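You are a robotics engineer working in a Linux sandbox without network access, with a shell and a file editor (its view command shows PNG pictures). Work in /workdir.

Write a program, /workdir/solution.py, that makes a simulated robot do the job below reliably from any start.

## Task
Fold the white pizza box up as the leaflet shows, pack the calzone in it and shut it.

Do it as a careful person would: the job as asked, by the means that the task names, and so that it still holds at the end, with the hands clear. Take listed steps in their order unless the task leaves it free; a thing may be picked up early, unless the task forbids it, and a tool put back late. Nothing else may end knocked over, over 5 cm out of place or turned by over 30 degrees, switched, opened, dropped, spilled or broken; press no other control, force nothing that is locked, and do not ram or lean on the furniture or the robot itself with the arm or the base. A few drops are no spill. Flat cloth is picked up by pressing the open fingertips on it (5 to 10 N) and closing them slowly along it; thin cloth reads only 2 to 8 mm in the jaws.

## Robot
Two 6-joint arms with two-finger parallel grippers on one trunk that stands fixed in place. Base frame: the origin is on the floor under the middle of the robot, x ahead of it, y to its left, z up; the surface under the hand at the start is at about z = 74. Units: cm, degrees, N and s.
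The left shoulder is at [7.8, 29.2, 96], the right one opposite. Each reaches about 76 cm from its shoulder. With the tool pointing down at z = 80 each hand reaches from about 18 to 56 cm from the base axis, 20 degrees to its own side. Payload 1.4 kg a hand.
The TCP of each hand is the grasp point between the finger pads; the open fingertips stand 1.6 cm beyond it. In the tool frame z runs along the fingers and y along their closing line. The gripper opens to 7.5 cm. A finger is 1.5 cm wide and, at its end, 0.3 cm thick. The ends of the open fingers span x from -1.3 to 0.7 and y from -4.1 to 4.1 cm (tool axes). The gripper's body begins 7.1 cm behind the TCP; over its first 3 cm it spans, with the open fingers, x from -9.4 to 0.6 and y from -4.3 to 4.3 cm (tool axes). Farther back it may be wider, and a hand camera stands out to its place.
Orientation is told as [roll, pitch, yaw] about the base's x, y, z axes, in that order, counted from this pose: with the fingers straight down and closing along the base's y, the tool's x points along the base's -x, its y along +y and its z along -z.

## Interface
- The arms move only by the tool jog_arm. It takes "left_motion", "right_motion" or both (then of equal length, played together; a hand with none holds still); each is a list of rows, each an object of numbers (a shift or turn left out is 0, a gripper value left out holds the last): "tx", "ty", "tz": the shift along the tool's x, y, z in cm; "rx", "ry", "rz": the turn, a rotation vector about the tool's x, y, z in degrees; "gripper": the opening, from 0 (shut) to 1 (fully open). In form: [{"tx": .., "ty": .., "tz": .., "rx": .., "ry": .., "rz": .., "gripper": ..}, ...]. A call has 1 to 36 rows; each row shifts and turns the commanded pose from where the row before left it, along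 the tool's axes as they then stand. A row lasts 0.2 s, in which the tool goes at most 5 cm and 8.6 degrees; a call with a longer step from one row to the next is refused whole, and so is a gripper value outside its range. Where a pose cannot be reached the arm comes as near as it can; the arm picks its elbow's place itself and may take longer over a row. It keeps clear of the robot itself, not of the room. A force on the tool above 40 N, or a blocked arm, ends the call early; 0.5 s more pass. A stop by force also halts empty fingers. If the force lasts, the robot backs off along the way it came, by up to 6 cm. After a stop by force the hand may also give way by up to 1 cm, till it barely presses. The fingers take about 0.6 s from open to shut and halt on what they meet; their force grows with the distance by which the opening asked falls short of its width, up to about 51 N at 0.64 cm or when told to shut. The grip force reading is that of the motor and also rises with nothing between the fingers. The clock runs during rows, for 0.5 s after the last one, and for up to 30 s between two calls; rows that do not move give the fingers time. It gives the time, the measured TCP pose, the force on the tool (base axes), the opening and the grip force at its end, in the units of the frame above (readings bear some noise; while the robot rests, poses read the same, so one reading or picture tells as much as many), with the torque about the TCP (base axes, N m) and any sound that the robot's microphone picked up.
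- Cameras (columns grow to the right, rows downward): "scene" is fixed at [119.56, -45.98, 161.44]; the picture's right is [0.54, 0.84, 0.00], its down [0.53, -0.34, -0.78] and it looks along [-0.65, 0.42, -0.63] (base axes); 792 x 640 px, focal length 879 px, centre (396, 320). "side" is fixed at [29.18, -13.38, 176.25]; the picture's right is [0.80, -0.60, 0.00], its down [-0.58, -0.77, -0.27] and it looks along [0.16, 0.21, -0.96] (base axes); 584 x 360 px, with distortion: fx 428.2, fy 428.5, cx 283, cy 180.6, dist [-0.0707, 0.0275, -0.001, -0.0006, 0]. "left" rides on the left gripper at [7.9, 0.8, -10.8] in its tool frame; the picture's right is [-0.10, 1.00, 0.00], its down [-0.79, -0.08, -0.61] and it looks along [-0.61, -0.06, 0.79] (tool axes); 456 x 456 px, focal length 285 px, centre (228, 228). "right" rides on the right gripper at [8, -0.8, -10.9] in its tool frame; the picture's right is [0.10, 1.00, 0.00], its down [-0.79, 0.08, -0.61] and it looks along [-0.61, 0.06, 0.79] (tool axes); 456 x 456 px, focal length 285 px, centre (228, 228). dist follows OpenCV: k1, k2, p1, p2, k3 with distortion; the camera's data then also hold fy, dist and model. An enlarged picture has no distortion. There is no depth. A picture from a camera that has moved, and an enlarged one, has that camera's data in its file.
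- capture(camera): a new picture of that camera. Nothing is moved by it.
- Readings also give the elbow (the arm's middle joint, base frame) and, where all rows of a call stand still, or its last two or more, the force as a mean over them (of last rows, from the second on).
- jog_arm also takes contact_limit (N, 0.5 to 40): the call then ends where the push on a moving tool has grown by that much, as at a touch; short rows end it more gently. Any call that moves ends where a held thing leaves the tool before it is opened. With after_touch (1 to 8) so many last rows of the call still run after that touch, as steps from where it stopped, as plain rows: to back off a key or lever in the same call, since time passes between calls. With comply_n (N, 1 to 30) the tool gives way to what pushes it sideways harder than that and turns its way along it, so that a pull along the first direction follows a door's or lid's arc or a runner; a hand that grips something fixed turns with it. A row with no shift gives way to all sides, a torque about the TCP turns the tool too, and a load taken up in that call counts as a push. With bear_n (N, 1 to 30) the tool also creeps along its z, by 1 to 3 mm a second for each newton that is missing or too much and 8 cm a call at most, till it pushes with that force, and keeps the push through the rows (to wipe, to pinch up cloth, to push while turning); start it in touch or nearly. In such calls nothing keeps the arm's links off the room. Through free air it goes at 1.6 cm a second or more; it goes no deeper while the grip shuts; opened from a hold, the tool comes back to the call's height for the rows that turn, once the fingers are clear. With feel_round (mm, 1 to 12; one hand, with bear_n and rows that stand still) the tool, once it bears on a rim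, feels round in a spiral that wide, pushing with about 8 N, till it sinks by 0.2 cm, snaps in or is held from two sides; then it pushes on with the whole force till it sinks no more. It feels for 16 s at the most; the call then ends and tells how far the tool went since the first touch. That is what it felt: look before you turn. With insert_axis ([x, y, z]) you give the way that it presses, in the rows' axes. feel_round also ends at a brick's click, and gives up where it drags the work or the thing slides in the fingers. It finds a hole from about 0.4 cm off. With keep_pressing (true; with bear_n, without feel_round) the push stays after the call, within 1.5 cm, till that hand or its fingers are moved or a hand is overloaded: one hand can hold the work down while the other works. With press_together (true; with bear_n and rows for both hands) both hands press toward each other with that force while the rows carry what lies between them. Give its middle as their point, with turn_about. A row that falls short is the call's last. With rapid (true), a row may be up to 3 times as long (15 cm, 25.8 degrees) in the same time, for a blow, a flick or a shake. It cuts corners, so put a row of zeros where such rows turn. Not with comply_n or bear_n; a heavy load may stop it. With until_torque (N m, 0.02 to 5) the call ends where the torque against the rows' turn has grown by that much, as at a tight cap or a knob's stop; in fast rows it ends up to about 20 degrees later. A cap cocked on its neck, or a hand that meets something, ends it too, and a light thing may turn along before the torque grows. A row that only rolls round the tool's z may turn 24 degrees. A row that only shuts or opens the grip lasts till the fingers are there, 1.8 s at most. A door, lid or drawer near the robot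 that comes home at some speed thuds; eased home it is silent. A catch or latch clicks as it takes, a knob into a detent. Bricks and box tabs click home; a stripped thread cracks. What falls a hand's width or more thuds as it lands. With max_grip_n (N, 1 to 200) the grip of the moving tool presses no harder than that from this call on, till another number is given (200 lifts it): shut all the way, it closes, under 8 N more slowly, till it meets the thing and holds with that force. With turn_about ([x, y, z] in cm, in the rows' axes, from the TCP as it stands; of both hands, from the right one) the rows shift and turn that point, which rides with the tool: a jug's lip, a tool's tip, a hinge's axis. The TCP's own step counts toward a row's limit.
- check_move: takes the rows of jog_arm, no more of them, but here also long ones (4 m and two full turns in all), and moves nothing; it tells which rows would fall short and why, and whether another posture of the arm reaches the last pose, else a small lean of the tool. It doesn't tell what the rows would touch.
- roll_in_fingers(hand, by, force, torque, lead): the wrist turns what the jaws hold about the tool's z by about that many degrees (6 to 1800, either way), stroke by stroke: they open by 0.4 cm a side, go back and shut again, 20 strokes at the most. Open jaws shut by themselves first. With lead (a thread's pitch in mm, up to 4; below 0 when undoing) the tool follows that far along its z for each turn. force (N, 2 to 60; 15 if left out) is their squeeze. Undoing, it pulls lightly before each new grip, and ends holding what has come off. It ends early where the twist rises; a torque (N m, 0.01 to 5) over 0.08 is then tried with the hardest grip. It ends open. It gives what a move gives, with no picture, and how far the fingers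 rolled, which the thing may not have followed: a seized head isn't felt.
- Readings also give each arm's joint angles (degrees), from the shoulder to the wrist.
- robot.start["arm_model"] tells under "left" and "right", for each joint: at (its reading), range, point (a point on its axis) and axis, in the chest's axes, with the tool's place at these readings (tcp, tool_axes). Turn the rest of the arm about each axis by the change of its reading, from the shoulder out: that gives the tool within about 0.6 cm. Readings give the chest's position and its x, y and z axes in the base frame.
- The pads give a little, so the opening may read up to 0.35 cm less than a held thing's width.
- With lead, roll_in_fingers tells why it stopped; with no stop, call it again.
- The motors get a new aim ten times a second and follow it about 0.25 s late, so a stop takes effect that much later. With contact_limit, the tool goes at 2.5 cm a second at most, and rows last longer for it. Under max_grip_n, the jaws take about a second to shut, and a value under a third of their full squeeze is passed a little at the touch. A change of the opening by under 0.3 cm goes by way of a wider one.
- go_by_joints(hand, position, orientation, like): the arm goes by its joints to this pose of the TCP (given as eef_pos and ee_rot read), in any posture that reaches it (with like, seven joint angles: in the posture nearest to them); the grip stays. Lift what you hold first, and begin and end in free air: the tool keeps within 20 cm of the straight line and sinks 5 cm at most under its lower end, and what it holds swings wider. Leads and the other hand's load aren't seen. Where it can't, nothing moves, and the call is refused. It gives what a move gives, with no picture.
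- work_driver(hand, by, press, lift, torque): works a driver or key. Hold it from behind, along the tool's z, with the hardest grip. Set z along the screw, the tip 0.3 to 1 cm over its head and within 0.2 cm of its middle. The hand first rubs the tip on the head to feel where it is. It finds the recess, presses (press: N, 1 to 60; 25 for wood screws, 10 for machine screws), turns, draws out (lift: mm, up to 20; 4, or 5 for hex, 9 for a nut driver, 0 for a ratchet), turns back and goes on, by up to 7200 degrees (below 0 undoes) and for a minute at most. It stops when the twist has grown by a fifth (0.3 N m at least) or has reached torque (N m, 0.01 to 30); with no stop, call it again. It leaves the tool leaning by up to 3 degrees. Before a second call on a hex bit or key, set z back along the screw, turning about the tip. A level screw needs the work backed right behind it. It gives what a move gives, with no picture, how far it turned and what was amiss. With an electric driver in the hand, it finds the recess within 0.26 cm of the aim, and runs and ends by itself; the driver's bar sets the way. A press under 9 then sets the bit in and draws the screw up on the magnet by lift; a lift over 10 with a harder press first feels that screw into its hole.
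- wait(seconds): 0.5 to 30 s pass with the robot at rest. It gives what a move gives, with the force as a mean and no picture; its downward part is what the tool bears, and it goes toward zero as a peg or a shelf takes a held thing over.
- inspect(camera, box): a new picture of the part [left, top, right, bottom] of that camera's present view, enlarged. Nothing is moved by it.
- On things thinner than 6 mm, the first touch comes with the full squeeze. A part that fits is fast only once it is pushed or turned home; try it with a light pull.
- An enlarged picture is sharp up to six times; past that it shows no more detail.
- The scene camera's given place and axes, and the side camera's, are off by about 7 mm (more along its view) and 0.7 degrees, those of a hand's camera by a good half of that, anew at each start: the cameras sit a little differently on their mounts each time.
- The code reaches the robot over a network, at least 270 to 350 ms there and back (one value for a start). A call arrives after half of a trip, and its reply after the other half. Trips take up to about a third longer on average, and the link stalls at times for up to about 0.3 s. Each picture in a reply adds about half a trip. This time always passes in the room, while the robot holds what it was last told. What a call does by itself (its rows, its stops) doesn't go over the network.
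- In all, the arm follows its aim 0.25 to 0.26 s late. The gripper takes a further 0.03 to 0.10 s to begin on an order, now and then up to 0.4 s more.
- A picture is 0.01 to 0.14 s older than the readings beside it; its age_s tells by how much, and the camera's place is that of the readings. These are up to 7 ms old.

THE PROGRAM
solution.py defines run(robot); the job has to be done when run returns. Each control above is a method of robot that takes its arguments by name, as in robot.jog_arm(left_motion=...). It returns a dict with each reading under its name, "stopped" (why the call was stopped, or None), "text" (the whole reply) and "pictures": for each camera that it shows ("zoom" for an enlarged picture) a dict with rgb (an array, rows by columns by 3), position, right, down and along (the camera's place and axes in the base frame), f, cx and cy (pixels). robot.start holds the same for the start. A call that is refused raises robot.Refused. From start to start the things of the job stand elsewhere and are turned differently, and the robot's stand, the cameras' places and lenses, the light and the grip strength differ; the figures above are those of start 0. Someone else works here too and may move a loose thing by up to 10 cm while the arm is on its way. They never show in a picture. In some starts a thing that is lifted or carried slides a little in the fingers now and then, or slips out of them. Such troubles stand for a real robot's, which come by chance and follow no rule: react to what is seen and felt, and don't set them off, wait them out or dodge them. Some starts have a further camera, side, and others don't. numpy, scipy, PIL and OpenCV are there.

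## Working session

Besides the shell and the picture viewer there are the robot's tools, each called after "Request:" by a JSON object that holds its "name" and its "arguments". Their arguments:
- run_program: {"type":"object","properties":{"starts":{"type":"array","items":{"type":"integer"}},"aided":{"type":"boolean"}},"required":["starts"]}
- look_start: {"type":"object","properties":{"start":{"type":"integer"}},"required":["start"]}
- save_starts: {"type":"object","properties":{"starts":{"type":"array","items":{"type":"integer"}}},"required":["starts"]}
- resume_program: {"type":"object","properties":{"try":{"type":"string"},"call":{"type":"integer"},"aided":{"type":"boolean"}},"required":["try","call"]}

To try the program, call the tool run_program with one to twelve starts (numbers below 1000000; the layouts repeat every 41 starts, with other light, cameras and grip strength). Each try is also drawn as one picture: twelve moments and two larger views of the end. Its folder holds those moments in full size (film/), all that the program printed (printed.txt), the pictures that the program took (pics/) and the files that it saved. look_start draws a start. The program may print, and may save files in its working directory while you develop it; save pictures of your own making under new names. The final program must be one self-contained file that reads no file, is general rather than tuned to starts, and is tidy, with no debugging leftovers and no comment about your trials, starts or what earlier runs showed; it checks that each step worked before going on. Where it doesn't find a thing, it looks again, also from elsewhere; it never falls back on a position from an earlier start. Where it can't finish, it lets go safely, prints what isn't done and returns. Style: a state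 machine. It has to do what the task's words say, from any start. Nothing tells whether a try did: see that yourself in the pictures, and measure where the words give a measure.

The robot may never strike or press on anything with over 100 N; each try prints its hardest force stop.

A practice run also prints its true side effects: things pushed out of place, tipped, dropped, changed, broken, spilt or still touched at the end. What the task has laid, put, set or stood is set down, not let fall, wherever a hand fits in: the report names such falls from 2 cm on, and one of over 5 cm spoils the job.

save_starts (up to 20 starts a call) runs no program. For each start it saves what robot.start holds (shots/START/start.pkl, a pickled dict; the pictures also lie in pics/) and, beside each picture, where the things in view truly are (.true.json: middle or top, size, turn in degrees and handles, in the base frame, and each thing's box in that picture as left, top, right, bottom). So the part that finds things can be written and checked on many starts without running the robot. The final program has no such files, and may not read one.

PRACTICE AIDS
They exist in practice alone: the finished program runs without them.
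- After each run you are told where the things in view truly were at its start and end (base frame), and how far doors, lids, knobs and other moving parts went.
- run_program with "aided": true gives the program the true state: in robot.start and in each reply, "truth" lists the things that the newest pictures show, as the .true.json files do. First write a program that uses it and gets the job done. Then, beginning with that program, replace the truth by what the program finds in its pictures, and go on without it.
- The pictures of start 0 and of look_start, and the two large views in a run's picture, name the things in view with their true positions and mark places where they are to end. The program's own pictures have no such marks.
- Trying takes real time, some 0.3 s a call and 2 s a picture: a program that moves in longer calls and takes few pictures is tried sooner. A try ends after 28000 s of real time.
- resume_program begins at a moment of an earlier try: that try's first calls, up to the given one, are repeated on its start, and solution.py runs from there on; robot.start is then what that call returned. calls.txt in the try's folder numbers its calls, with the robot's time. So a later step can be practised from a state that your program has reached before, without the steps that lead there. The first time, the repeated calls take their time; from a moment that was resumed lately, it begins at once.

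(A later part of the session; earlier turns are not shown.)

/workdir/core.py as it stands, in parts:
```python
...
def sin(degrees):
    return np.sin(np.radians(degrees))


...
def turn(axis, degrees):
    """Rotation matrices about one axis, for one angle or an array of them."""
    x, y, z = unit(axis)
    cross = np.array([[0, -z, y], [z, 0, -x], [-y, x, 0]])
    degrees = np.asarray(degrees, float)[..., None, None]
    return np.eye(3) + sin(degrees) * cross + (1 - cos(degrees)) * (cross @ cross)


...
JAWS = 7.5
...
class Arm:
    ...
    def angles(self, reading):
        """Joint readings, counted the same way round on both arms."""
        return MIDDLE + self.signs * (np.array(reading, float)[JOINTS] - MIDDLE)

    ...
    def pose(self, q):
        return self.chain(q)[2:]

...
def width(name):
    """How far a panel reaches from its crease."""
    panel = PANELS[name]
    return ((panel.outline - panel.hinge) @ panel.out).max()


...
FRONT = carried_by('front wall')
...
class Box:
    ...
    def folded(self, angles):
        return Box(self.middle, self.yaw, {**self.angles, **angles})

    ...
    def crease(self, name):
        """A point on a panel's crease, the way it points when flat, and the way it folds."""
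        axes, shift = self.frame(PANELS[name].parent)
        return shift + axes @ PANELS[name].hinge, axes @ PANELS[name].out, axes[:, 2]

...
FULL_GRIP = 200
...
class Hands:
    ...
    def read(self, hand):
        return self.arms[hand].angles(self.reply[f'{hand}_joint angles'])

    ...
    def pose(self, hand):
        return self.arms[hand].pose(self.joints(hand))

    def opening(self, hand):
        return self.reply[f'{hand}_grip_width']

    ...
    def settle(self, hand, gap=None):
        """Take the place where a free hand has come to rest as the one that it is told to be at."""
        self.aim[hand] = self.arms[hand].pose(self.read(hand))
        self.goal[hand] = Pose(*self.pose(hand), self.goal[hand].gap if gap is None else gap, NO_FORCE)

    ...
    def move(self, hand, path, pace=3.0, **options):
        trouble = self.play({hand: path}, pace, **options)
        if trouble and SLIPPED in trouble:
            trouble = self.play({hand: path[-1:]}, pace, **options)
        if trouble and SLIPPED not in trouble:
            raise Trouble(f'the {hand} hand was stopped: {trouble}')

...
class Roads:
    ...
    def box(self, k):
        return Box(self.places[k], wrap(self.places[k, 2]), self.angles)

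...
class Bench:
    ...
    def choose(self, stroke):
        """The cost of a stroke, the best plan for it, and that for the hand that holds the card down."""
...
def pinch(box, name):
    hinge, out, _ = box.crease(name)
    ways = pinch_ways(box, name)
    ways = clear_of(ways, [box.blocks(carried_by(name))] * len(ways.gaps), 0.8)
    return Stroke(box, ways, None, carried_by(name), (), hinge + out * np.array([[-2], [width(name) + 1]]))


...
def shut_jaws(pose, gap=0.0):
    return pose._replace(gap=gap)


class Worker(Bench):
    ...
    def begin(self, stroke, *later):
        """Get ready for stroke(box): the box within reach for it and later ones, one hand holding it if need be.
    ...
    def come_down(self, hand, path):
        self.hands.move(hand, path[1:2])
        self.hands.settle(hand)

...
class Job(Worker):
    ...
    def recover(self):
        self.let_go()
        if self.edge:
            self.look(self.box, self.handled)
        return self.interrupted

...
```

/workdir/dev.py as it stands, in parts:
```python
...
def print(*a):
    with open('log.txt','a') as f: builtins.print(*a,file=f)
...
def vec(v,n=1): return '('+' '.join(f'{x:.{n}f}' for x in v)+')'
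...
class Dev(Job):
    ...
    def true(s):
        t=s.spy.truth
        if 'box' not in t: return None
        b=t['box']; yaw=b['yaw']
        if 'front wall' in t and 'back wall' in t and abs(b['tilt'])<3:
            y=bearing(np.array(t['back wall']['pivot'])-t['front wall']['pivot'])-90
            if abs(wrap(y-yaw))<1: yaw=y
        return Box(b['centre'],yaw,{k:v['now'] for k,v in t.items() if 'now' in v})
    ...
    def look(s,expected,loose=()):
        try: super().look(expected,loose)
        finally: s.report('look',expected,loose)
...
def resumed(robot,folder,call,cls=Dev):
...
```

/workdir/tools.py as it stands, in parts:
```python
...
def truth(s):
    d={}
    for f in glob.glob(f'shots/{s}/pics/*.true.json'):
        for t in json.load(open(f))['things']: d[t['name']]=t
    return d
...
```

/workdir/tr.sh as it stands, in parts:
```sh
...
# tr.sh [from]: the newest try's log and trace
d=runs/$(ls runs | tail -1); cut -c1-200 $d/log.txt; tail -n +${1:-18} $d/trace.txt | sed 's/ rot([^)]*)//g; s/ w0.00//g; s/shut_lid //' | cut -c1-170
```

```bash
cd /workdir && cat > p3.py <<'EOF'
import sys; sys.path.insert(0,'/workdir')
from dev import *
def variant(d,name,kind):
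    hands=d.hands
    hand,path,_=d.begin(partial(pinch,name=name))
    d.come_down(hand,path)
    hands.move(hand,[path[2],path[3],path[3]],1.0)
    W=width(name); ws=[]
    if kind=='A':
        gaps=[W+.9]*4+[W+.5,W+.1,W-.3,W-.7]; seq=[shut_jaws(p,g) for p,g in zip(path[3:4]*4+path[4:8],gaps)]; grip=14
    if kind=='B':
        gaps=[W+.9]*4+[W+.5,W+.1,W-.3,W-.7]; seq=[shut_jaws(p,g) for p,g in zip(path[3:4]*4+path[4:8],gaps)]; grip=25
    if kind=='O':
        seq=[shut_jaws(p) for p in path[3:4]*4+path[4:8]]; grip=14
    for part in (seq[:4],seq[4:6],seq[6:7],seq[7:]):
        hands.move(hand,part,1.5,max_grip_n=grip); d.spy.capture(camera=hand); t=d.true()
        ws.append(f"w{hands.opening(hand):.2f} g{hands.reply[hand+'_grasp_force']:.0f} a{sum(t.angles[n] for n in (FRONT if name=='inner wall' else [name])):.0f} t{d.spy.truth['box']['tilt']} lag{vec((part[-1].tip-hands.pose(hand)[0])@d.box.axes)}")
    hands.move(hand,[path[7]._replace(force=path[7].force*0.3)]*5+path[8:],2.5,max_grip_n=FULL_GRIP)
    hands.settle(hand)
    print('  ',name,kind,' | '.join(ws))
    d.look(d.box.folded({name:22}),[name])
def trial(robot,folder,call,kind,names=('inner wall','left side','right side','lid flap','left lid wing','right lid wing')):
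    d,state=resumed(robot,folder,call)
    d.arrange=lambda rate:None
    try:
        for name in names:
            if d.choose(pinch(d.box,name))[0]<6:
                try: variant(d,name,kind)
                except Trouble as e: print(e); d.recover()
    except Exception: print(traceback.format_exc())
EOF
cat > solution.py <<'EOF'
import sys; sys.path.insert(0,'/workdir')
from p3 import *
def run(robot): trial(robot,'095_start262',41,'A')
EOF
python3 -c "import solution"
```

```text
(no output)
```

Request:
{"name": "resume_program", "arguments": {"try": "095_start262", "call": 41, "aided": true}}

```text
start 262: the program ran to its end; ended at 224 s after 71 calls; force stops 0; side effects: none; picture: runs/096_start262/film.png
truly, at the start (base frame, cm): white pizza box middle [35.1, 16.4, 74.1], turned -17.0 degrees; calzone middle [54.6, -19.5, 76.7], turned 132.0 degrees; white pizza box inside top [35.2, 16.6, 74.3], turned -17.0 degrees; white pizza box back wall middle [38.6, 27.7, 74.1], turned to -0.0 degrees (shut 90.0, open 0.0); white pizza box left side middle [24.3, 19.8, 74.1], turned to 0.0 degrees (shut 90.0, open 0.0); white pizza box left back ear middle [27.8, 31.0, 74.1], turned to 0.0 degrees (shut 90.0, open 0.0); white pizza box right side middle [45.9, 13.1, 74.1], turned to 0.0 degrees (shut 90.0, open 0.0); white pizza box front wall middle [31.6, 5.1, 74.1], turned to -0.0 degrees (shut 90.0, open 0.0); white pizza box right back ear middle [49.4, 24.3, 74.1], turned to 0.0 degrees (shut 90.0, open 0.0); white pizza box left front ear middle [20.8, 8.5, 74.1], turned to -0.0 degrees (shut 90.0, open 0.0); white pizza box wall top middle [30.7, 2.3, 74.1], turned to -0.0 degrees (shut 90.0, open 0.0); white pizza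 box lid middle [42.0, 38.5, 74.1], turned to 0.0 degrees (shut 90.0, open 0.0); white pizza box left lid wing middle [32.2, 41.9, 74.1], turned to 0.0 degrees (shut 90.0, open 0.0); white pizza box right front ear middle [42.4, 1.8, 74.1], turned to -0.0 degrees (shut 90.0, open 0.0); white pizza box inner wall middle [29.8, -0.5, 74.1], turned to -0.0 degrees (shut 90.0, open 0.0); white pizza box right lid wing middle [51.9, 35.8, 74.1], turned to 0.0 degrees (shut 90.0, open 0.0)
truly, at the end (base frame, cm): white pizza box middle [35.1, 16.3, 74.2], turned -16.0 degrees; calzone middle [54.6, -19.5, 76.7], turned 132.0 degrees; white pizza box inside top [35.2, 16.5, 74.3], turned -16.0 degrees; white pizza box left lid wing middle [31.6, 41.7, 74.2], turned to 0.2 degrees (shut 90.0, open 0.0); white pizza box right side middle [46.0, 13.2, 74.2], turned to 0.1 degrees (shut 90.0, open 0.0); white pizza box right front ear middle [42.8, 1.9, 74.2], turned to 0.0 degrees (shut 90.0, open 0.0); white pizza box lid middle [41.4, 38.5, 74.1], turned to 0.0 degrees (shut 90.0, open 0.0); white pizza box left back ear middle [27.5, 30.7, 74.2], turned to 0.1 degrees (shut 90.0, open 0.0); white pizza box lid flap middle [44.4, 49.0, 74.4], turned to 5.7 degrees (shut 90.0, open 0.0); white pizza box front wall middle [31.9, 4.9, 74.2], turned to 0.0 degrees (shut 90.0, open 0.0); white pizza box right back ear middle [49.2, 24.5, 74.2], turned to 0.2 degrees (shut 90.0, open 0.0); white pizza box back wall middle [38.3, 27.7, 74.2], turned to -0.1 degrees (shut 90.0, open 0.0); white pizza box wall top middle [31.1, 2.0, 74.2], turned to 0.5 degrees (shut 90.0, open 0.0); white pizza box inner wall middle [30.3, -0.8, 74.5], turned to 7.8 degrees (shut 90.0, open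 0.0); pizza box leaflet middle [68.9, 15.8, 87.3], turned -98.0 degrees; white pizza box right lid wing middle [51.4, 36.1, 74.2], turned to 0.3 degrees (shut 90.0, open 0.0)
truly, parts that move: white pizza box back wall turns from 90 (shut) to 0 (open) degrees: -0 at the start, -0.1 to -0 on the way, -0.1 at the end; white pizza box left side turns from 90 (shut) to 0 (open) degrees: 0 at the start, 0 to 0 on the way, 0 at the end; white pizza box left back ear turns from 90 (shut) to 0 (open) degrees: 0 at the start, 0 to 0.1 on the way, 0.1 at the end; white pizza box right side turns from 90 (shut) to 0 (open) degrees: 0 at the start, 0 to 0.1 on the way, 0.1 at the end; white pizza box front wall turns from 90 (shut) to 0 (open) degrees: -0 at the start, -0.2 to -0 on the way, 0 at the end; white pizza box right back ear turns from 90 (shut) to 0 (open) degrees: 0 at the start, 0 to 0.2 on the way, 0.2 at the end; white pizza box left front ear turns from 90 (shut) to 0 (open) degrees: -0 at the start, -0 to -0 on the way, -0 at the end; white pizza box wall top turns from 90 (shut) to 0 (open) degrees: -0 at the start, -0 to 10.9 on the way, 0.5 at the end
```

```bash
cd /workdir; d=$(ls -d runs/* | tail -1); echo $d; cut -c1-260 $d/log.txt
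```

```text
runs/096_start262
   aim 1v l c0.4 z(-0.0 0.1 -1.0) d(0.1 0.1 -0.0)
  !! 53 ['stopped in row 3 (left hand): the held thing left the tool; the commanded pose is now the measured one']
   inner wall A w6.48 g0 a0 t0 lag(0.1 0.2 0.4) | w5.75 g6 a18 t0 lag(0.1 0.2 0.5) | w5.64 g11 a34 t0 lag(0.1 0.2 0.6) | w4.83 g0 a8 t0 lag(0.3 -0.0 1.0)
   look 4v box(35.3 16.6 -17.1) iw=8
   aim 1v r c4.0 z(-0.0 0.5 -0.9) d(-0.2 -0.0 -0.0)
   right side A w6.38 g0 a0 t0 lag(0.1 0.4 0.5) | w5.37 g0 a0 t0 lag(0.2 0.4 0.7) | w5.02 g0 a0 t0 lag(0.4 0.2 0.9) | w4.66 g0 a0 t0 lag(0.4 0.2 1.2)
   look 4v box(35.5 16.5 -16.8) rs=0
   aim 1v l c0.0 z(-0.0 -0.1 -1.0) d(-0.1 0.0 0.0)
   lid flap A w6.02 g12 a0 t0 lag(-0.1 -0.2 0.4) | w5.03 g7 a13 t0 lag(-0.0 -0.3 0.6) | w4.10 g0 a6 t0 lag(-0.0 -0.4 1.0) | w3.76 g0 a6 t0 lag(0.1 0.1 1.4)
   look 4v box(35.4 16.1 -16.6) lf=6
   aim 1v l c0.8 z(0.0 0.3 -0.9) d(0.0 -0.1 0.1)
   left lid wing A w6.19 g10 a0 t0 lag(0.5 0.2 0.3) | w4.79 g0 a0 t0 lag(-0.2 0.3 0.5) | w4.23 g0 a0 t0 lag(-0.4 0.2 1.0) | w3.83 g0 a0 t0 lag(-0.2 0.1 1.5)
   look 4v box(35.2 16.2 -15.9) llw=0
```

```bash
cd /workdir && sed -i "s/41,'A'/41,'O'/" solution.py
```

```text
(no output)
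```

Request:
{"name": "resume_program", "arguments": {"try": "095_start262", "call": 41, "aided": true}}

```text
start 262: the program ran to its end; ended at 232 s after 70 calls; force stops 0; side effects: none; picture: runs/097_start262/film.png
truly, at the start (base frame, cm): white pizza box middle [35.1, 16.4, 74.1], turned -17.0 degrees; calzone middle [54.6, -19.5, 76.7], turned 132.0 degrees; white pizza box inside top [35.2, 16.6, 74.3], turned -17.0 degrees; white pizza box back wall middle [38.6, 27.7, 74.1], turned to -0.0 degrees (shut 90.0, open 0.0); white pizza box left side middle [24.3, 19.8, 74.1], turned to 0.0 degrees (shut 90.0, open 0.0); white pizza box left back ear middle [27.8, 31.0, 74.1], turned to 0.0 degrees (shut 90.0, open 0.0); white pizza box right side middle [45.9, 13.1, 74.1], turned to 0.0 degrees (shut 90.0, open 0.0); white pizza box front wall middle [31.6, 5.1, 74.1], turned to -0.0 degrees (shut 90.0, open 0.0); white pizza box right back ear middle [49.4, 24.3, 74.1], turned to 0.0 degrees (shut 90.0, open 0.0); white pizza box left front ear middle [20.8, 8.5, 74.1], turned to -0.0 degrees (shut 90.0, open 0.0); white pizza box wall top middle [30.7, 2.3, 74.1], turned to -0.0 degrees (shut 90.0, open 0.0); white pizza box lid middle [42.0, 38.5, 74.1], turned to 0.0 degrees (shut 90.0, open 0.0); white pizza box left lid wing middle [32.2, 41.9, 74.1], turned to 0.0 degrees (shut 90.0, open 0.0); white pizza box right front ear middle [42.4, 1.8, 74.1], turned to -0.0 degrees (shut 90.0, open 0.0); white pizza box inner wall middle [29.8, -0.5, 74.1], turned to -0.0 degrees (shut 90.0, open 0.0); white pizza box right lid wing middle [51.9, 35.8, 74.1], turned to 0.0 degrees (shut 90.0, open 0.0)
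truly, at the end (base frame, cm): white pizza box middle [34.6, 17.0, 74.2], turned -16.0 degrees; calzone middle [54.6, -19.5, 76.7], turned 132.0 degrees; white pizza box inside top [34.7, 17.2, 74.3], turned -16.0 degrees; white pizza box left lid wing middle [31.3, 42.4, 74.2], turned to 0.2 degrees (shut 90.0, open 0.0); white pizza box right side middle [45.5, 13.9, 74.2], turned to 0.1 degrees (shut 90.0, open 0.0); white pizza box right front ear middle [42.2, 2.6, 74.2], turned to 0.1 degrees (shut 90.0, open 0.0); white pizza box lid middle [41.1, 39.2, 74.1], turned to 0.0 degrees (shut 90.0, open 0.0); white pizza box left back ear middle [27.1, 31.5, 74.2], turned to 0.2 degrees (shut 90.0, open 0.0); white pizza box lid flap middle [44.1, 49.6, 74.7], turned to 13.9 degrees (shut 90.0, open 0.0); white pizza box front wall middle [31.3, 5.7, 74.2], turned to 0.0 degrees (shut 90.0, open 0.0); white pizza box back wall middle [37.9, 28.4, 74.2], turned to -0.0 degrees (shut 90.0, open 0.0); white pizza box right back ear middle [48.8, 25.2, 74.2], turned to 0.3 degrees (shut 90.0, open 0.0); white pizza box wall top middle [30.5, 2.8, 74.2], turned to 0.6 degrees (shut 90.0, open 0.0); white pizza box inner wall middle [29.7, 0.0, 74.6], turned to 10.1 degrees (shut 90.0, open 0.0); white pizza box right lid wing middle [51.1, 36.7, 74.2], turned to 0.2 degrees (shut 90.0, open 0.0); pizza box leaflet middle [68.9, 15.8, 87.3], turned -98.0 degrees
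truly, parts that move: white pizza box back wall turns from 90 (shut) to 0 (open) degrees: -0 at the start, -0.1 to -0 on the way, -0 at the end; white pizza box left side turns from 90 (shut) to 0 (open) degrees: 0 at the start, 0 to 0 on the way, 0 at the end; white pizza box left back ear turns from 90 (shut) to 0 (open) degrees: 0 at the start, 0 to 0.2 on the way, 0.2 at the end; white pizza box right side turns from 90 (shut) to 0 (open) degrees: 0 at the start, 0 to 0.1 on the way, 0.1 at the end; white pizza box front wall turns from 90 (shut) to 0 (open) degrees: -0 at the start, -0.2 to -0 on the way, 0 at the end; white pizza box right back ear turns from 90 (shut) to 0 (open) degrees: 0 at the start, 0 to 0.3 on the way, 0.3 at the end; white pizza box left front ear turns from 90 (shut) to 0 (open) degrees: -0 at the start, -0 to -0 on the way, 0 at the end; white pizza box wall top turns from 90 (shut) to 0 (open) degrees: -0 at the start, -0 to 11.8 on the way, 0.6 at the end
```

```bash
cd /workdir; d=$(ls -d runs/* | tail -1); echo $d; cut -c1-260 $d/log.txt; ls $d/pics | head -40
```

```text
runs/097_start262
   aim 1v l c0.4 z(-0.0 0.1 -1.0) d(-0.1 0.1 -0.0)
   inner wall O w6.02 g9 a0 t0 lag(-0.1 0.3 0.3) | w5.80 g16 a18 t0 lag(-0.1 0.2 0.4) | w5.51 g10 a34 t0 lag(-0.0 0.2 0.6) | w3.45 g0 a10 t0 lag(-0.0 -0.4 1.5)
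   look 4v box(35.1 16.4 -17.7) iw=10
   aim 1v r c3.7 z(-0.0 0.5 -0.9) d(-0.1 -0.0 -0.0)
   right side O w5.07 g11 a0 t0 lag(-0.4 0.2 0.5) | w2.86 g0 a0 t0 lag(0.4 -0.0 1.0) | w0.00 g0 a0 t0 lag(0.9 0.0 2.1) | w0.00 g0 a0 t0 lag(0.8 0.6 2.9)
   look 4v box(34.9 16.4 -17.8) rs=0
   aim 1v l c0.0 z(-0.0 -0.1 -1.0) d(-0.1 0.1 0.1)
   lid flap O w6.31 g11 a0 t0 lag(-0.1 -0.0 0.5) | w6.10 g9 a24 t0 lag(0.0 0.1 0.5) | w4.90 g0 a14 t0 lag(-0.0 0.3 0.8) | w1.34 g0 a14 t0 lag(-0.0 1.0 2.2)
   look 4v box(35.0 16.7 -17.8) lf=14
   aim 1v l c0.7 z(0.0 0.3 -0.9) d(-0.0 -0.1 0.1)
   left lid wing O w6.02 g9 a0 t0 lag(0.7 0.2 0.3) | w3.94 g0 a0 t0 lag(-0.4 0.1 0.7) | w0.99 g0 a0 t0 lag(-1.1 0.1 1.8) | w0.00 g39 a0 t0 lag(-0.9 0.2 2.7)
   look 4v box(34.7 17.0 -16.2) llw=0
055_right.json
055_right.png
059_left.json
059_left.png
065_left.json
065_left.png
067_left.json
067_left.png
069_left.json
069_left.png
072_left.json
072_left.png
074_left.json
074_left.png
075_right.json
075_right.png
076_zoom.json
076_zoom.png
077_zoom.json
077_zoom.png
081_right.json
081_right.png
086_right.json
086_right.png
089_right.json
089_right.png
091_right.json
091_right.png
093_right.json
093_right.png
096_left.json
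096_left.png
097_right.json
097_right.png
098_zoom.json
098_zoom.png
099_zoom.json
099_zoom.png
101_left.json
101_left.png
```

```bash
cd /workdir && cat > p3.py <<'EOF'
import sys; sys.path.insert(0,'/workdir')
from dev import *
def variant(d,name,grip=14,pace=1.5,wait=5,press=18,last=8,pre=0):
    hands=d.hands
    hand,path,_=d.begin(partial(pinch,name=name))
    path=[p._replace(force=p.force*press/18) for p in path]
    if pre:
        hinge,out,_=d.box.crease(name); R=turn(np.cross(out,Z),-pre)
        path[1:4]=[p._replace(axes=R@p.axes,tip=p.tip+Z*JAWS/2*sin(pre)) for p in path[1:4]]
    d.come_down(hand,path)
    hands.move(hand,[path[2],path[3],path[3]],1.0)
    hands.move(hand,[shut_jaws(p) for p in path[3:4]*wait+path[4:last]],pace,max_grip_n=grip)
    w=f"w{hands.opening(hand):.2f} g{hands.reply[hand+'_grasp_force']:.0f}"
    hands.move(hand,[path[last-1]._replace(force=path[7].force*0.3)]*5+path[8:],2.5,max_grip_n=FULL_GRIP)
    hands.settle(hand)
    d.look(d.box.folded({name:22}),[name])
    t=d.true(); print('RES',name,w,f"a{sum(t.angles[n] for n in (FRONT if name=='inner wall' else [name])):.0f}")
def trial(robot,folder,call,names=('inner wall','left side','right side','lid flap','left lid wing','right lid wing')):
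    todo=open('/workdir/todo.txt').read().strip().split('\n'); open('/workdir/todo.txt','w').write('\n'.join(todo[1:])); print('RES',todo[0])
    d,state=resumed(robot,folder,call)
    d.arrange=lambda rate:None
    try:
        for name in names:
            if d.choose(pinch(d.box,name))[0]<6:
                try: variant(d,name,**eval(f'dict({todo[0]})'))
                except Trouble as e: print('RES',e); d.recover()
    except Exception: print(traceback.format_exc())
EOF
printf 'pace=3\ngrip=24,pace=3\ngrip=9,pace=3\n' > todo.txt
cat > solution.py <<'EOF'
import sys; sys.path.insert(0,'/workdir')
from p3 import *
def run(robot): trial(robot,'095_start262',41)
EOF
python3 -c "import solution"
```

```text
(no output)
```

Request:
{"name": "resume_program", "arguments": {"try": "095_start262", "call": 41, "aided": true}}

```text
start 262: the program ran to its end; ended at 211 s after 42 calls; force stops 0; side effects: none; picture: runs/098_start262/film.png
truly, at the start (base frame, cm): white pizza box middle [35.1, 16.4, 74.1], turned -17.0 degrees; calzone middle [54.6, -19.5, 76.7], turned 132.0 degrees; white pizza box inside top [35.2, 16.6, 74.3], turned -17.0 degrees; white pizza box back wall middle [38.6, 27.7, 74.1], turned to -0.0 degrees (shut 90.0, open 0.0); white pizza box left side middle [24.3, 19.8, 74.1], turned to 0.0 degrees (shut 90.0, open 0.0); white pizza box left back ear middle [27.8, 31.0, 74.1], turned to 0.0 degrees (shut 90.0, open 0.0); white pizza box right side middle [45.9, 13.1, 74.1], turned to 0.0 degrees (shut 90.0, open 0.0); white pizza box front wall middle [31.6, 5.1, 74.1], turned to -0.0 degrees (shut 90.0, open 0.0); white pizza box right back ear middle [49.4, 24.3, 74.1], turned to 0.0 degrees (shut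 90.0, open 0.0); white pizza box left front ear middle [20.8, 8.5, 74.1], turned to -0.0 degrees (shut 90.0, open 0.0); white pizza box wall top middle [30.7, 2.3, 74.1], turned to -0.0 degrees (shut 90.0, open 0.0); white pizza box lid middle [42.0, 38.5, 74.1], turned to 0.0 degrees (shut 90.0, open 0.0); white pizza box left lid wing middle [32.2, 41.9, 74.1], turned to 0.0 degrees (shut 90.0, open 0.0); white pizza box right front ear middle [42.4, 1.8, 74.1], turned to -0.0 degrees (shut 90.0, open 0.0); white pizza box inner wall middle [29.8, -0.5, 74.1], turned to -0.0 degrees (shut 90.0, open 0.0); white pizza box right lid wing middle [51.9, 35.8, 74.1], turned to 0.0 degrees (shut 90.0, open 0.0)
truly, at the end (base frame, cm): white pizza box middle [34.8, 16.8, 74.2], turned -17.0 degrees; calzone middle [54.6, -19.5, 76.7], turned 132.0 degrees; white pizza box inside top [34.9, 17.0, 74.3], turned -17.0 degrees; white pizza box left lid wing middle [31.8, 42.3, 74.2], turned to 0.2 degrees (shut 90.0, open 0.0); white pizza box right side middle [45.6, 13.5, 74.2], turned to 0.1 degrees (shut 90.0, open 0.0); white pizza box right front ear middle [42.2, 2.3, 74.2], turned to 0.3 degrees (shut 90.0, open 0.0); white pizza box lid middle [41.6, 38.9, 74.1], turned to 0.0 degrees (shut 90.0, open 0.0); white pizza box left back ear middle [27.4, 31.4, 74.2], turned to 0.1 degrees (shut 90.0, open 0.0); white pizza box lid flap middle [44.7, 49.2, 74.8], turned to 17.1 degrees (shut 90.0, open 0.0); white pizza box front wall middle [31.4, 5.5, 74.2], turned to 0.0 degrees (shut 90.0, open 0.0); white pizza box right back ear middle [49.1, 24.8, 74.2], turned to 0.0 degrees (shut 90.0, open 0.0); white pizza box back wall middle [38.3, 28.1, 74.2], turned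 to -0.0 degrees (shut 90.0, open 0.0); white pizza box wall top middle [30.5, 2.6, 74.1], turned to -0.0 degrees (shut 90.0, open 0.0); white pizza box inner wall middle [29.7, -0.1, 74.6], turned to 8.9 degrees (shut 90.0, open 0.0); pizza box leaflet middle [68.9, 15.8, 87.3], turned -98.0 degrees; white pizza box right lid wing middle [51.5, 36.3, 74.2], turned to 0.2 degrees (shut 90.0, open 0.0)
truly, parts that move: white pizza box back wall turns from 90 (shut) to 0 (open) degrees: -0 at the start, -0.1 to -0 on the way, -0 at the end; white pizza box left side turns from 90 (shut) to 0 (open) degrees: 0 at the start, 0 to 0.1 on the way, 0.1 at the end; white pizza box left back ear turns from 90 (shut) to 0 (open) degrees: 0 at the start, 0 to 0.1 on the way, 0.1 at the end; white pizza box right side turns from 90 (shut) to 0 (open) degrees: 0 at the start, 0 to 0.1 on the way, 0.1 at the end; white pizza box front wall turns from 90 (shut) to 0 (open) degrees: -0 at the start, -0 to -0 on the way, 0 at the end; white pizza box right back ear turns from 90 (shut) to 0 (open) degrees: 0 at the start, 0 to 0 on the way, 0 at the end; white pizza box left front ear turns from 90 (shut) to 0 (open) degrees: -0 at the start, -0 to 0.3 on the way, 0.3 at the end; white pizza box wall top turns from 90 (shut) to 0 (open) degrees: -0 at the start, -0.4 to -0 on the way, -0 at the end
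```

Request:
{"name": "resume_program", "arguments": {"try": "095_start262", "call": 41, "aided": true}}

```text
start 262: the program ran to its end; ended at 188 s after 35 calls; force stops 0; side effects: none; picture: runs/099_start262/film.png
truly, at the start (base frame, cm): white pizza box middle [35.1, 16.4, 74.1], turned -17.0 degrees; calzone middle [54.6, -19.5, 76.7], turned 132.0 degrees; white pizza box inside top [35.2, 16.6, 74.3], turned -17.0 degrees; white pizza box back wall middle [38.6, 27.7, 74.1], turned to -0.0 degrees (shut 90.0, open 0.0); white pizza box left side middle [24.3, 19.8, 74.1], turned to 0.0 degrees (shut 90.0, open 0.0); white pizza box left back ear middle [27.8, 31.0, 74.1], turned to 0.0 degrees (shut 90.0, open 0.0); white pizza box right side middle [45.9, 13.1, 74.1], turned to 0.0 degrees (shut 90.0, open 0.0); white pizza box front wall middle [31.6, 5.1, 74.1], turned to -0.0 degrees (shut 90.0, open 0.0); white pizza box right back ear middle [49.4, 24.3, 74.1], turned to 0.0 degrees (shut 90.0, open 0.0); white pizza box left front ear middle [20.8, 8.5, 74.1], turned to -0.0 degrees (shut 90.0, open 0.0); white pizza box wall top middle [30.7, 2.3, 74.1], turned to -0.0 degrees (shut 90.0, open 0.0); white pizza box lid middle [42.0, 38.5, 74.1], turned to 0.0 degrees (shut 90.0, open 0.0); white pizza box left lid wing middle [32.2, 41.9, 74.1], turned to 0.0 degrees (shut 90.0, open 0.0); white pizza box right front ear middle [42.4, 1.8, 74.1], turned to -0.0 degrees (shut 90.0, open 0.0); white pizza box inner wall middle [29.8, -0.5, 74.1], turned to -0.0 degrees (shut 90.0, open 0.0); white pizza box right lid wing middle [51.9, 35.8, 74.1], turned to 0.0 degrees (shut 90.0, open 0.0)
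truly, at the end (base frame, cm): white pizza box middle [36.7, 20.7, 74.1], turned -18.0 degrees; calzone middle [54.6, -19.5, 76.7], turned 132.0 degrees; white pizza box inside top [36.8, 20.9, 74.3], turned -18.0 degrees; white pizza box left lid wing middle [34.2, 46.2, 74.5], turned to 10.3 degrees (shut 90.0, open 0.0); white pizza box left back ear middle [29.6, 35.4, 74.2], turned to 0.3 degrees (shut 90.0, open 0.0); white pizza box lid middle [43.8, 42.7, 74.1], turned to -0.0 degrees (shut 90.0, open 0.0); white pizza box lid flap middle [47.2, 53.0, 74.2], turned to 0.2 degrees (shut 90.0, open 0.0); white pizza box back wall middle [40.4, 32.0, 74.1], turned to 0.0 degrees (shut 90.0, open 0.0); white pizza box right lid wing middle [53.7, 39.9, 74.2], turned to 0.0 degrees (shut 90.0, open 0.0); white pizza box left side middle [26.0, 24.2, 74.2], turned to 0.3 degrees (shut 90.0, open 0.0); white pizza box right back ear middle [51.1, 28.4, 74.2], turned to 0.0 degrees (shut 90.0, open 0.0); white pizza box right side middle [47.5, 17.2, 74.2], turned to 0.1 degrees (shut 90.0, open 0.0); white pizza box left front ear middle [22.4, 13.0, 74.2], turned to 0.1 degrees (shut 90.0, open 0.0); white pizza box front wall middle [33.1, 9.4, 74.2], turned to 0.1 degrees (shut 90.0, open 0.0); white pizza box wall top middle [32.2, 6.6, 74.2], turned to -0.5 degrees (shut 90.0, open 0.0); white pizza box right front ear middle [43.9, 6.1, 74.2], turned to 0.1 degrees (shut 90.0, open 0.0)
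truly, parts that move: white pizza box back wall turns from 90 (shut) to 0 (open) degrees: -0 at the start, -0 to -0 on the way, 0 at the end; white pizza box left side turns from 90 (shut) to 0 (open) degrees: 0 at the start, 0 to 0.3 on the way, 0.3 at the end; white pizza box left back ear turns from 90 (shut) to 0 (open) degrees: 0 at the start, 0 to 0.3 on the way, 0.3 at the end; white pizza box right side turns from 90 (shut) to 0 (open) degrees: 0 at the start, 0 to 0.1 on the way, 0.1 at the end; white pizza box front wall turns from 90 (shut) to 0 (open) degrees: -0 at the start, -0.2 to 0.1 on the way, 0.1 at the end; white pizza box right back ear turns from 90 (shut) to 0 (open) degrees: 0 at the start, 0 to 0.1 on the way, 0 at the end; white pizza box left front ear turns from 90 (shut) to 0 (open) degrees: -0 at the start, -0 to 0.1 on the way, 0.1 at the end; white pizza box wall top turns from 90 (shut) to 0 (open) degrees: -0 at the start, -0.9 to -0 on the way, -0.5 at the end
```

Request:
{"name": "resume_program", "arguments": {"try": "095_start262", "call": 41, "aided": true}}

```text
start 262: the program ran to its end; ended at 211 s after 42 calls; force stops 0; side effects: none; picture: runs/100_start262/film.png
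truly, at the start (base frame, cm): white pizza box middle [35.1, 16.4, 74.1], turned -17.0 degrees; calzone middle [54.6, -19.5, 76.7], turned 132.0 degrees; white pizza box inside top [35.2, 16.6, 74.3], turned -17.0 degrees; white pizza box back wall middle [38.6, 27.7, 74.1], turned to -0.0 degrees (shut 90.0, open 0.0); white pizza box left side middle [24.3, 19.8, 74.1], turned to 0.0 degrees (shut 90.0, open 0.0); white pizza box left back ear middle [27.8, 31.0, 74.1], turned to 0.0 degrees (shut 90.0, open 0.0); white pizza box right side middle [45.9, 13.1, 74.1], turned to 0.0 degrees (shut 90.0, open 0.0); white pizza box front wall middle [31.6, 5.1, 74.1], turned to -0.0 degrees (shut 90.0, open 0.0); white pizza box right back ear middle [49.4, 24.3, 74.1], turned to 0.0 degrees (shut 90.0, open 0.0); white pizza box left front ear middle [20.8, 8.5, 74.1], turned to -0.0 degrees (shut 90.0, open 0.0); white pizza box wall top middle [30.7, 2.3, 74.1], turned to -0.0 degrees (shut 90.0, open 0.0); white pizza box lid middle [42.0, 38.5, 74.1], turned to 0.0 degrees (shut 90.0, open 0.0); white pizza box left lid wing middle [32.2, 41.9, 74.1], turned to 0.0 degrees (shut 90.0, open 0.0); white pizza box right front ear middle [42.4, 1.8, 74.1], turned to -0.0 degrees (shut 90.0, open 0.0); white pizza box inner wall middle [29.8, -0.5, 74.1], turned to -0.0 degrees (shut 90.0, open 0.0); white pizza box right lid wing middle [51.9, 35.8, 74.1], turned to 0.0 degrees (shut 90.0, open 0.0)
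truly, at the end (base frame, cm): white pizza box middle [34.7, 17.0, 74.2], turned -17.0 degrees; calzone middle [54.6, -19.5, 76.7], turned 132.0 degrees; white pizza box inside top [34.7, 17.2, 74.3], turned -17.0 degrees; white pizza box left lid wing middle [31.9, 42.5, 74.2], turned to 0.2 degrees (shut 90.0, open 0.0); white pizza box right side middle [45.5, 13.6, 74.2], turned to 0.1 degrees (shut 90.0, open 0.0); white pizza box right front ear middle [41.9, 2.4, 74.2], turned to 0.2 degrees (shut 90.0, open 0.0); white pizza box lid middle [41.6, 39.1, 74.1], turned to 0.1 degrees (shut 90.0, open 0.0); white pizza box left back ear middle [27.4, 31.6, 74.2], turned to 0.1 degrees (shut 90.0, open 0.0); white pizza box lid flap middle [44.8, 49.4, 74.2], turned to 2.4 degrees (shut 90.0, open 0.0); white pizza box front wall middle [31.1, 5.7, 74.2], turned to -0.0 degrees (shut 90.0, open 0.0); white pizza box right back ear middle [49.0, 24.8, 74.2], turned to 0.0 degrees (shut 90.0, open 0.0); white pizza box back wall middle [38.2, 28.3, 74.2], turned to -0.1 degrees (shut 90.0, open 0.0); white pizza box wall top middle [30.2, 2.9, 74.2], turned to 0.7 degrees (shut 90.0, open 0.0); white pizza box inner wall middle [29.4, 0.1, 74.2], turned to -0.3 degrees (shut 90.0, open 0.0); pizza box leaflet middle [68.9, 15.8, 87.3], turned -98.0 degrees; white pizza box right lid wing middle [51.5, 36.3, 74.2], turned to 0.2 degrees (shut 90.0, open 0.0)
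truly, parts that move: white pizza box back wall turns from 90 (shut) to 0 (open) degrees: -0 at the start, -0.1 to -0 on the way, -0.1 at the end; white pizza box left side turns from 90 (shut) to 0 (open) degrees: 0 at the start, 0 to 0 on the way, 0 at the end; white pizza box left back ear turns from 90 (shut) to 0 (open) degrees: 0 at the start, 0 to 0.1 on the way, 0.1 at the end; white pizza box right side turns from 90 (shut) to 0 (open) degrees: 0 at the start, 0 to 0.1 on the way, 0.1 at the end; white pizza box front wall turns from 90 (shut) to 0 (open) degrees: -0 at the start, -0.1 to -0 on the way, -0 at the end; white pizza box right back ear turns from 90 (shut) to 0 (open) degrees: 0 at the start, 0 to 0 on the way, 0 at the end; white pizza box left front ear turns from 90 (shut) to 0 (open) degrees: -0 at the start, -0 to -0 on the way, 0 at the end; white pizza box wall top turns from 90 (shut) to 0 (open) degrees: -0 at the start, -0 to 0.8 on the way, 0.7 at the end
```

```bash
cd /workdir; for d in $(ls -d runs/* | tail -3); do echo $d; grep -E 'RES|Trace|Error' $d/log.txt | tr '\n' '|'; echo; done
```

```text
runs/098_start262
RES pace=3|RES inner wall w4.51 g0 a9|RES right side w2.53 g0 a0|RES lid flap w3.47 g0 a17|RES left lid wing w2.74 g0 a0|
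runs/099_start262
RES grip=24,pace=3|RES the left hand was stopped: out of reach|RES left side w0.00 g19 a0|RES left lid wing w1.45 g0 a10|
runs/100_start262
RES grip=9,pace=3|RES inner wall w3.37 g0 a0|RES right side w2.72 g0 a0|RES lid flap w3.21 g0 a2|RES left lid wing w3.67 g0 a0|
```

```bash
cd /workdir && awk '$1>=218 && $1<=310' runs/095_start262/trace.txt | sed -e 's/ w0.00//g' -e 's/rot([^)]*) //g' | cut -c1-190 | awk 'NR<=12 || NR%3==0' ; tail -22 runs/095_start262/log.txt | cut -c1-200
```

```text
222 slide l goal(4.4 5.1 3.3) lag(-0.2 -0.2 -0.3) f(0 0 0) r goal(4.0 -11.9 3.7) lag(0.2 -0.3 -0.4) f(0 0 0) 
223 slide l goal(4.4 5.1 0.3) lag(0.1 0.0 0.3) f(0 0 -9) r goal(4.0 -11.9 0.7) lag(0.2 0.4 0.6) f(0 0 -9) 
224 slide l goal(4.9 3.6 0.3) lag(-0.1 -0.4 0.1) f(0 0 0) r goal(5.7 -13.4 0.7) lag(0.8 -0.6 -0.1) f(0 0 0) stopped in row 2 (right hand): the arm was blocked (hand on something outside); th
225 recover l goal(5.0 3.9 10.0) lag(0.2 0.1 0.6) f(0 0 0) 
226 recover r goal(5.7 -14.7 10.0) lag(0.1 0.4 1.0) f(0 0 0) 
234 slide l goal(0.0 5.0 3.3) lag(-0.2 -0.1 -0.4) f(0 0 0) r goal(4.0 -12.1 3.7) lag(0.1 0.0 -0.2) f(0 0 0) 
235 slide l goal(0.0 5.0 0.3) lag(0.3 -0.0 0.2) f(0 0 -9) r goal(4.0 -12.1 0.7) lag(-0.0 0.3 0.5) f(0 0 -9) 
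236 slide l goal(0.4 4.9 0.3) lag(0.3 0.2 0.2) f(4 -0 -9) r goal(3.1 -12.3 0.7) lag(-0.4 0.1 0.5) f(-4 -1 -9) 
237 slide l goal(0.7 4.9 0.3) lag(0.6 0.2 0.2) f(5 -0 -9) r goal(2.2 -12.5 0.7) lag(-0.3 -0.3 0.4) f(-5 -0 -9) 
238 slide l goal(0.7 4.9 0.3) lag(0.8 0.1 0.0) f(0 0 0) r goal(2.2 -12.5 0.7) lag(-0.3 -0.8 -0.1) f(0 0 0) stopped in row 1 (right hand): the arm was blocked (hand on something outside); the
239 recover l goal(-0.0 4.8 10.0) lag(0.1 0.2 0.5) f(0 0 0) 
240 recover r goal(3.3 -13.8 10.0) lag(0.3 0.4 1.1) f(0 0 0) 
250 slide l goal(4.2 5.3 0.3) lag(0.0 0.2 0.3) f(-3 3 -9) r goal(4.9 -11.7 0.6) lag(-0.0 0.5 0.6) f(4 2 -9) 
253 slide l goal(3.0 6.0 0.3) lag(-0.2 0.1 0.2) f(-4 3 -9) r goal(7.2 -10.4 0.6) lag(0.3 -0.2 0.5) f(4 4 -9) 
256 slide l goal(2.5 6.2 8.8) lag(0.3 0.4 0.7) f(0 0 0) r goal(7.9 -9.9 9.1) lag(0.3 0.1 1.3) f(0 0 0) 
269 slide l goal(-0.3 4.9 0.3) lag(0.2 0.1 0.3) f(-4 -0 -9) r goal(-3.2 -12.3 0.7) lag(0.5 0.2 0.6) f(4 -1 -9) 
272 slide l goal(-1.4 4.7 0.3) lag(-0.8 -0.1 0.2) f(-5 -1 -9) r goal(-0.6 -12.7 0.7) lag(0.1 -0.1 0.6) f(5 -0 -9) 
275 slide l goal(-1.7 4.6 0.3) lag(-0.3 -0.2 0.3) f(-8 -1 -9) r goal(0.3 -12.7 0.7) lag(0.4 -0.0 0.7) f(5 -1 -9) 
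278 slide l goal(-2.3 4.3 8.8) lag(0.2 0.3 0.7) f(0 0 0) r goal(2.1 -12.6 9.2) lag(0.4 0.2 1.0) f(0 0 0) 
290 slide l goal(-4.9 11.7 0.3) lag(-0.4 -0.2 0.3) f(-4 -2 -9) r goal(-3.1 -12.3 0.7) lag(0.3 0.3 0.6) f(4 -1 -9) 
293 slide l goal(-6.4 10.9 0.3) lag(-0.2 -0.3 0.3) f(-6 -3 -9) r goal(-1.4 -12.6 0.7) lag(-0.1 -0.1 0.6) f(5 1 -9) 
296 slide l goal(-8.6 9.3 0.3) lag(0.1 0.1 0.4) f(-5 -4 -9) r goal(1.2 -12.6 0.7) lag(-0.1 0.0 0.6) f(5 1 -9) 
306 slide l goal(-4.0 12.0 3.3) lag(-0.1 -0.1 -0.2) f(0 0 0) r goal(-4.0 -12.0 3.7) lag(-0.2 -0.1 -1.0) f(0 0 0) 
309 recover l goal(-4.6 10.4 10.0) lag(0.4 0.3 0.5) f(0 0 0) 
   slide
   aim 1v l c0.0 z(0.0 -0.0 -1.0) d(-0.1 -0.1 0.0)
   look 6v box(37.0 41.0 -1.6) iw=16
   slide
   aim 1v l c0.0 z(0.0 -0.0 -1.0) d(-0.0 -0.0 0.0)
   look 4v box(37.3 41.5 -8.3) 
   slide
   aim 1v l c0.0 z(0.0 -0.0 -1.0) d(0.1 -0.0 -0.0)
   look 6v box(37.4 41.5 -11.9) 
   slide
   aim 1v l c0.0 z(0.0 -0.0 -1.0) d(-0.0 0.1 -0.0)
   look 4v box(37.6 41.5 -14.5) 
   slide
   aim 1v l c0.0 z(0.0 -0.0 -1.0) d(0.1 0.1 -0.0)
   look 4v box(37.8 41.4 -16.6) 
   goal (35.8 43.4 -36.6) 1s
   slide
   aim 1v l c0.0 z(0.0 -0.0 -1.0) d(0.2 -0.1 -0.0)
  !! 413 ["right hand out of reach, approached as far as the arm can: row 1 (row 1: the arm would meet the robot's body; short by 0.4 cm and 0.0 degrees)"]
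Trouble while raising the side walls: a hand was stopped: out of reach
STOPPED
END t837 cpu71 calls 413 pics 160
```

View /workdir/runs/095_start262/film.png

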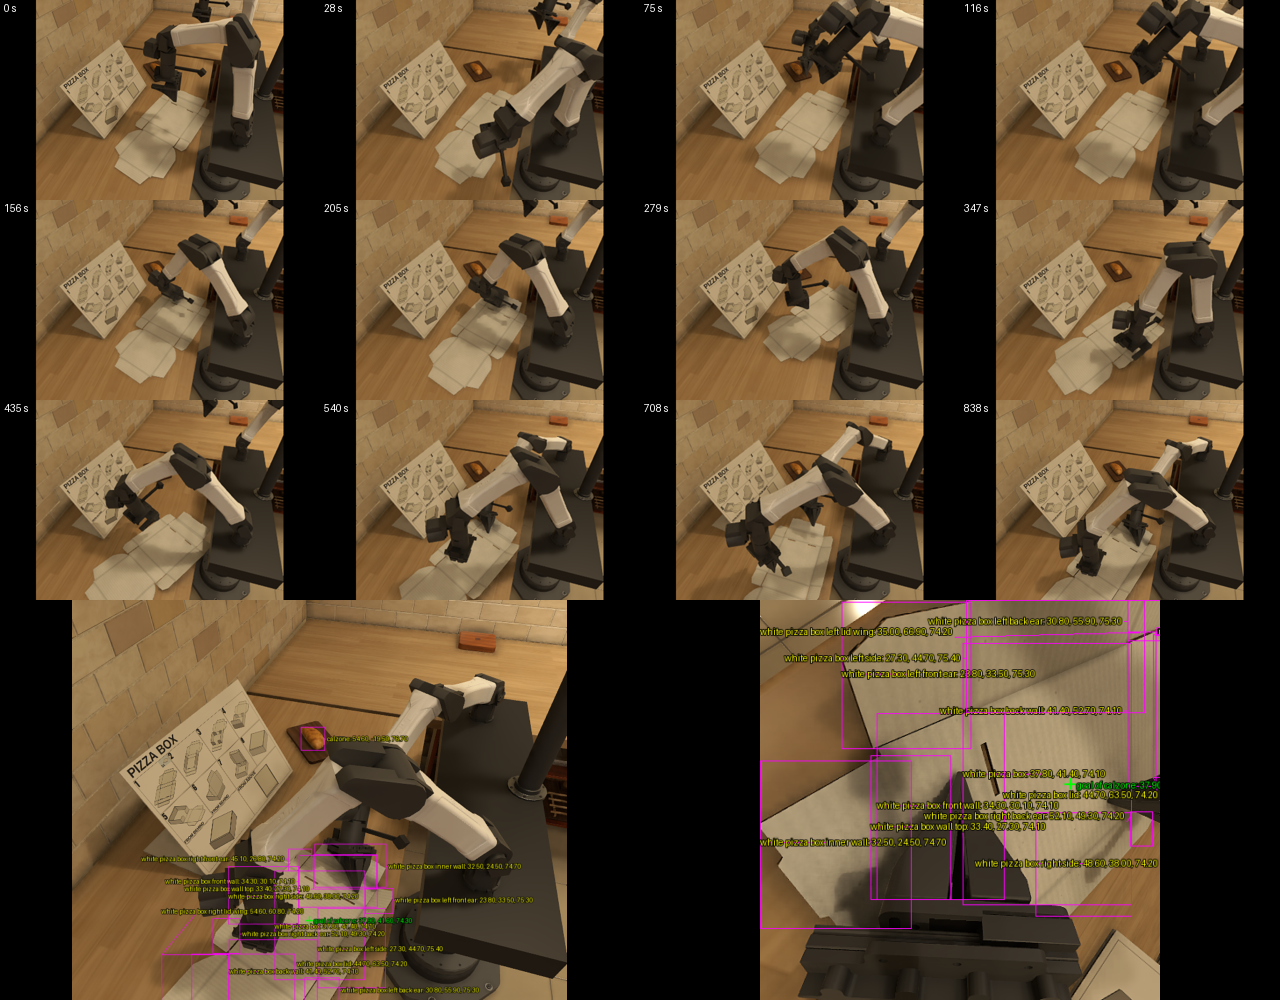

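```bash
cd /workdir && python3 - <<'EOF'
s=open('p3.py').read()
s=s.replace("last=8,pre=0)","last=8,pre=0,first=0)")
s=s.replace("    hands.move(hand,[shut_jaws(p) for p in path[3:4]*wait+path[4:last]],pace,max_grip_n=grip)\n",
"""    if first:
        hands.move(hand,[shut_jaws(p,6.2) for p in path[3:4]*3+path[4:5]],pace,max_grip_n=first); print('RES',f'{hands.opening(hand):.2f}')
        hands.move(hand,[shut_jaws(p) for p in path[4:5]*wait+path[5:last]],pace,max_grip_n=grip)
    else: hands.move(hand,[shut_jaws(p) for p in path[3:4]*wait+path[4:last]],pace,max_grip_n=grip)
""")
open('p3.py','w').write(s)
EOF
printf 'pace=3,first=14,grip=20,press=24,wait=1\npace=3,grip=17,press=25,wait=3\n' > todo.txt
```

```text
(no output)
```

Request:
{"name": "resume_program", "arguments": {"try": "095_start262", "call": 41, "aided": true}}

```text
start 262: the program ran to its end; ended at 222 s after 46 calls; force stops 0; side effects: none; picture: runs/101_start262/film.png
truly, at the start (base frame, cm): white pizza box middle [35.1, 16.4, 74.1], turned -17.0 degrees; calzone middle [54.6, -19.5, 76.7], turned 132.0 degrees; white pizza box inside top [35.2, 16.6, 74.3], turned -17.0 degrees; white pizza box back wall middle [38.6, 27.7, 74.1], turned to -0.0 degrees (shut 90.0, open 0.0); white pizza box left side middle [24.3, 19.8, 74.1], turned to 0.0 degrees (shut 90.0, open 0.0); white pizza box left back ear middle [27.8, 31.0, 74.1], turned to 0.0 degrees (shut 90.0, open 0.0); white pizza box right side middle [45.9, 13.1, 74.1], turned to 0.0 degrees (shut 90.0, open 0.0); white pizza box front wall middle [31.6, 5.1, 74.1], turned to -0.0 degrees (shut 90.0, open 0.0); white pizza box right back ear middle [49.4, 24.3, 74.1], turned to 0.0 degrees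 (shut 90.0, open 0.0); white pizza box left front ear middle [20.8, 8.5, 74.1], turned to -0.0 degrees (shut 90.0, open 0.0); white pizza box wall top middle [30.7, 2.3, 74.1], turned to -0.0 degrees (shut 90.0, open 0.0); white pizza box lid middle [42.0, 38.5, 74.1], turned to 0.0 degrees (shut 90.0, open 0.0); white pizza box left lid wing middle [32.2, 41.9, 74.1], turned to 0.0 degrees (shut 90.0, open 0.0); white pizza box right front ear middle [42.4, 1.8, 74.1], turned to -0.0 degrees (shut 90.0, open 0.0); white pizza box inner wall middle [29.8, -0.5, 74.1], turned to -0.0 degrees (shut 90.0, open 0.0); white pizza box right lid wing middle [51.9, 35.8, 74.1], turned to 0.0 degrees (shut 90.0, open 0.0)
truly, at the end (base frame, cm): white pizza box middle [34.8, 16.8, 74.2], turned -17.0 degrees; calzone middle [54.6, -19.5, 76.7], turned 132.0 degrees; white pizza box inside top [34.9, 17.0, 74.3], turned -17.0 degrees; white pizza box left lid wing middle [32.1, 42.3, 74.7], turned to 16.1 degrees (shut 90.0, open 0.0); white pizza box right side middle [45.6, 13.5, 74.2], turned to 0.0 degrees (shut 90.0, open 0.0); white pizza box right front ear middle [42.1, 2.3, 74.2], turned to 0.3 degrees (shut 90.0, open 0.0); white pizza box lid middle [41.7, 38.9, 74.1], turned to 0.1 degrees (shut 90.0, open 0.0); white pizza box left back ear middle [27.6, 31.4, 74.2], turned to 0.2 degrees (shut 90.0, open 0.0); white pizza box lid flap middle [44.9, 49.2, 74.7], turned to 15.4 degrees (shut 90.0, open 0.0); white pizza box front wall middle [31.3, 5.6, 74.2], turned to 0.0 degrees (shut 90.0, open 0.0); white pizza box right back ear middle [49.1, 24.7, 74.2], turned to 0.2 degrees (shut 90.0, open 0.0); white pizza box back wall middle [38.4, 28.1, 74.2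], turned to -0.1 degrees (shut 90.0, open 0.0); white pizza box wall top middle [30.4, 2.7, 74.2], turned to 1.7 degrees (shut 90.0, open 0.0); white pizza box inner wall middle [29.6, -0.1, 74.4], turned to 4.1 degrees (shut 90.0, open 0.0); pizza box leaflet middle [68.9, 15.8, 87.3], turned -98.0 degrees; white pizza box right lid wing middle [51.7, 36.2, 74.2], turned to 0.2 degrees (shut 90.0, open 0.0)
truly, parts that move: white pizza box back wall turns from 90 (shut) to 0 (open) degrees: -0 at the start, -0.2 to -0 on the way, -0.1 at the end; white pizza box left side turns from 90 (shut) to 0 (open) degrees: 0 at the start, 0 to 0.1 on the way, 0.1 at the end; white pizza box left back ear turns from 90 (shut) to 0 (open) degrees: 0 at the start, 0 to 0.2 on the way, 0.2 at the end; white pizza box right side turns from 90 (shut) to 0 (open) degrees: 0 at the start, 0 to 0.5 on the way, 0 at the end; white pizza box front wall turns from 90 (shut) to 0 (open) degrees: -0 at the start, -0.1 to -0 on the way, 0 at the end; white pizza box right back ear turns from 90 (shut) to 0 (open) degrees: 0 at the start, 0 to 0.3 on the way, 0.2 at the end; white pizza box left front ear turns from 90 (shut) to 0 (open) degrees: -0 at the start, -0 to 0.1 on the way, 0.1 at the end; white pizza box wall top turns from 90 (shut) to 0 (open) degrees: -0 at the start, -0 to 1.7 on the way, 1.7 at the end
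```

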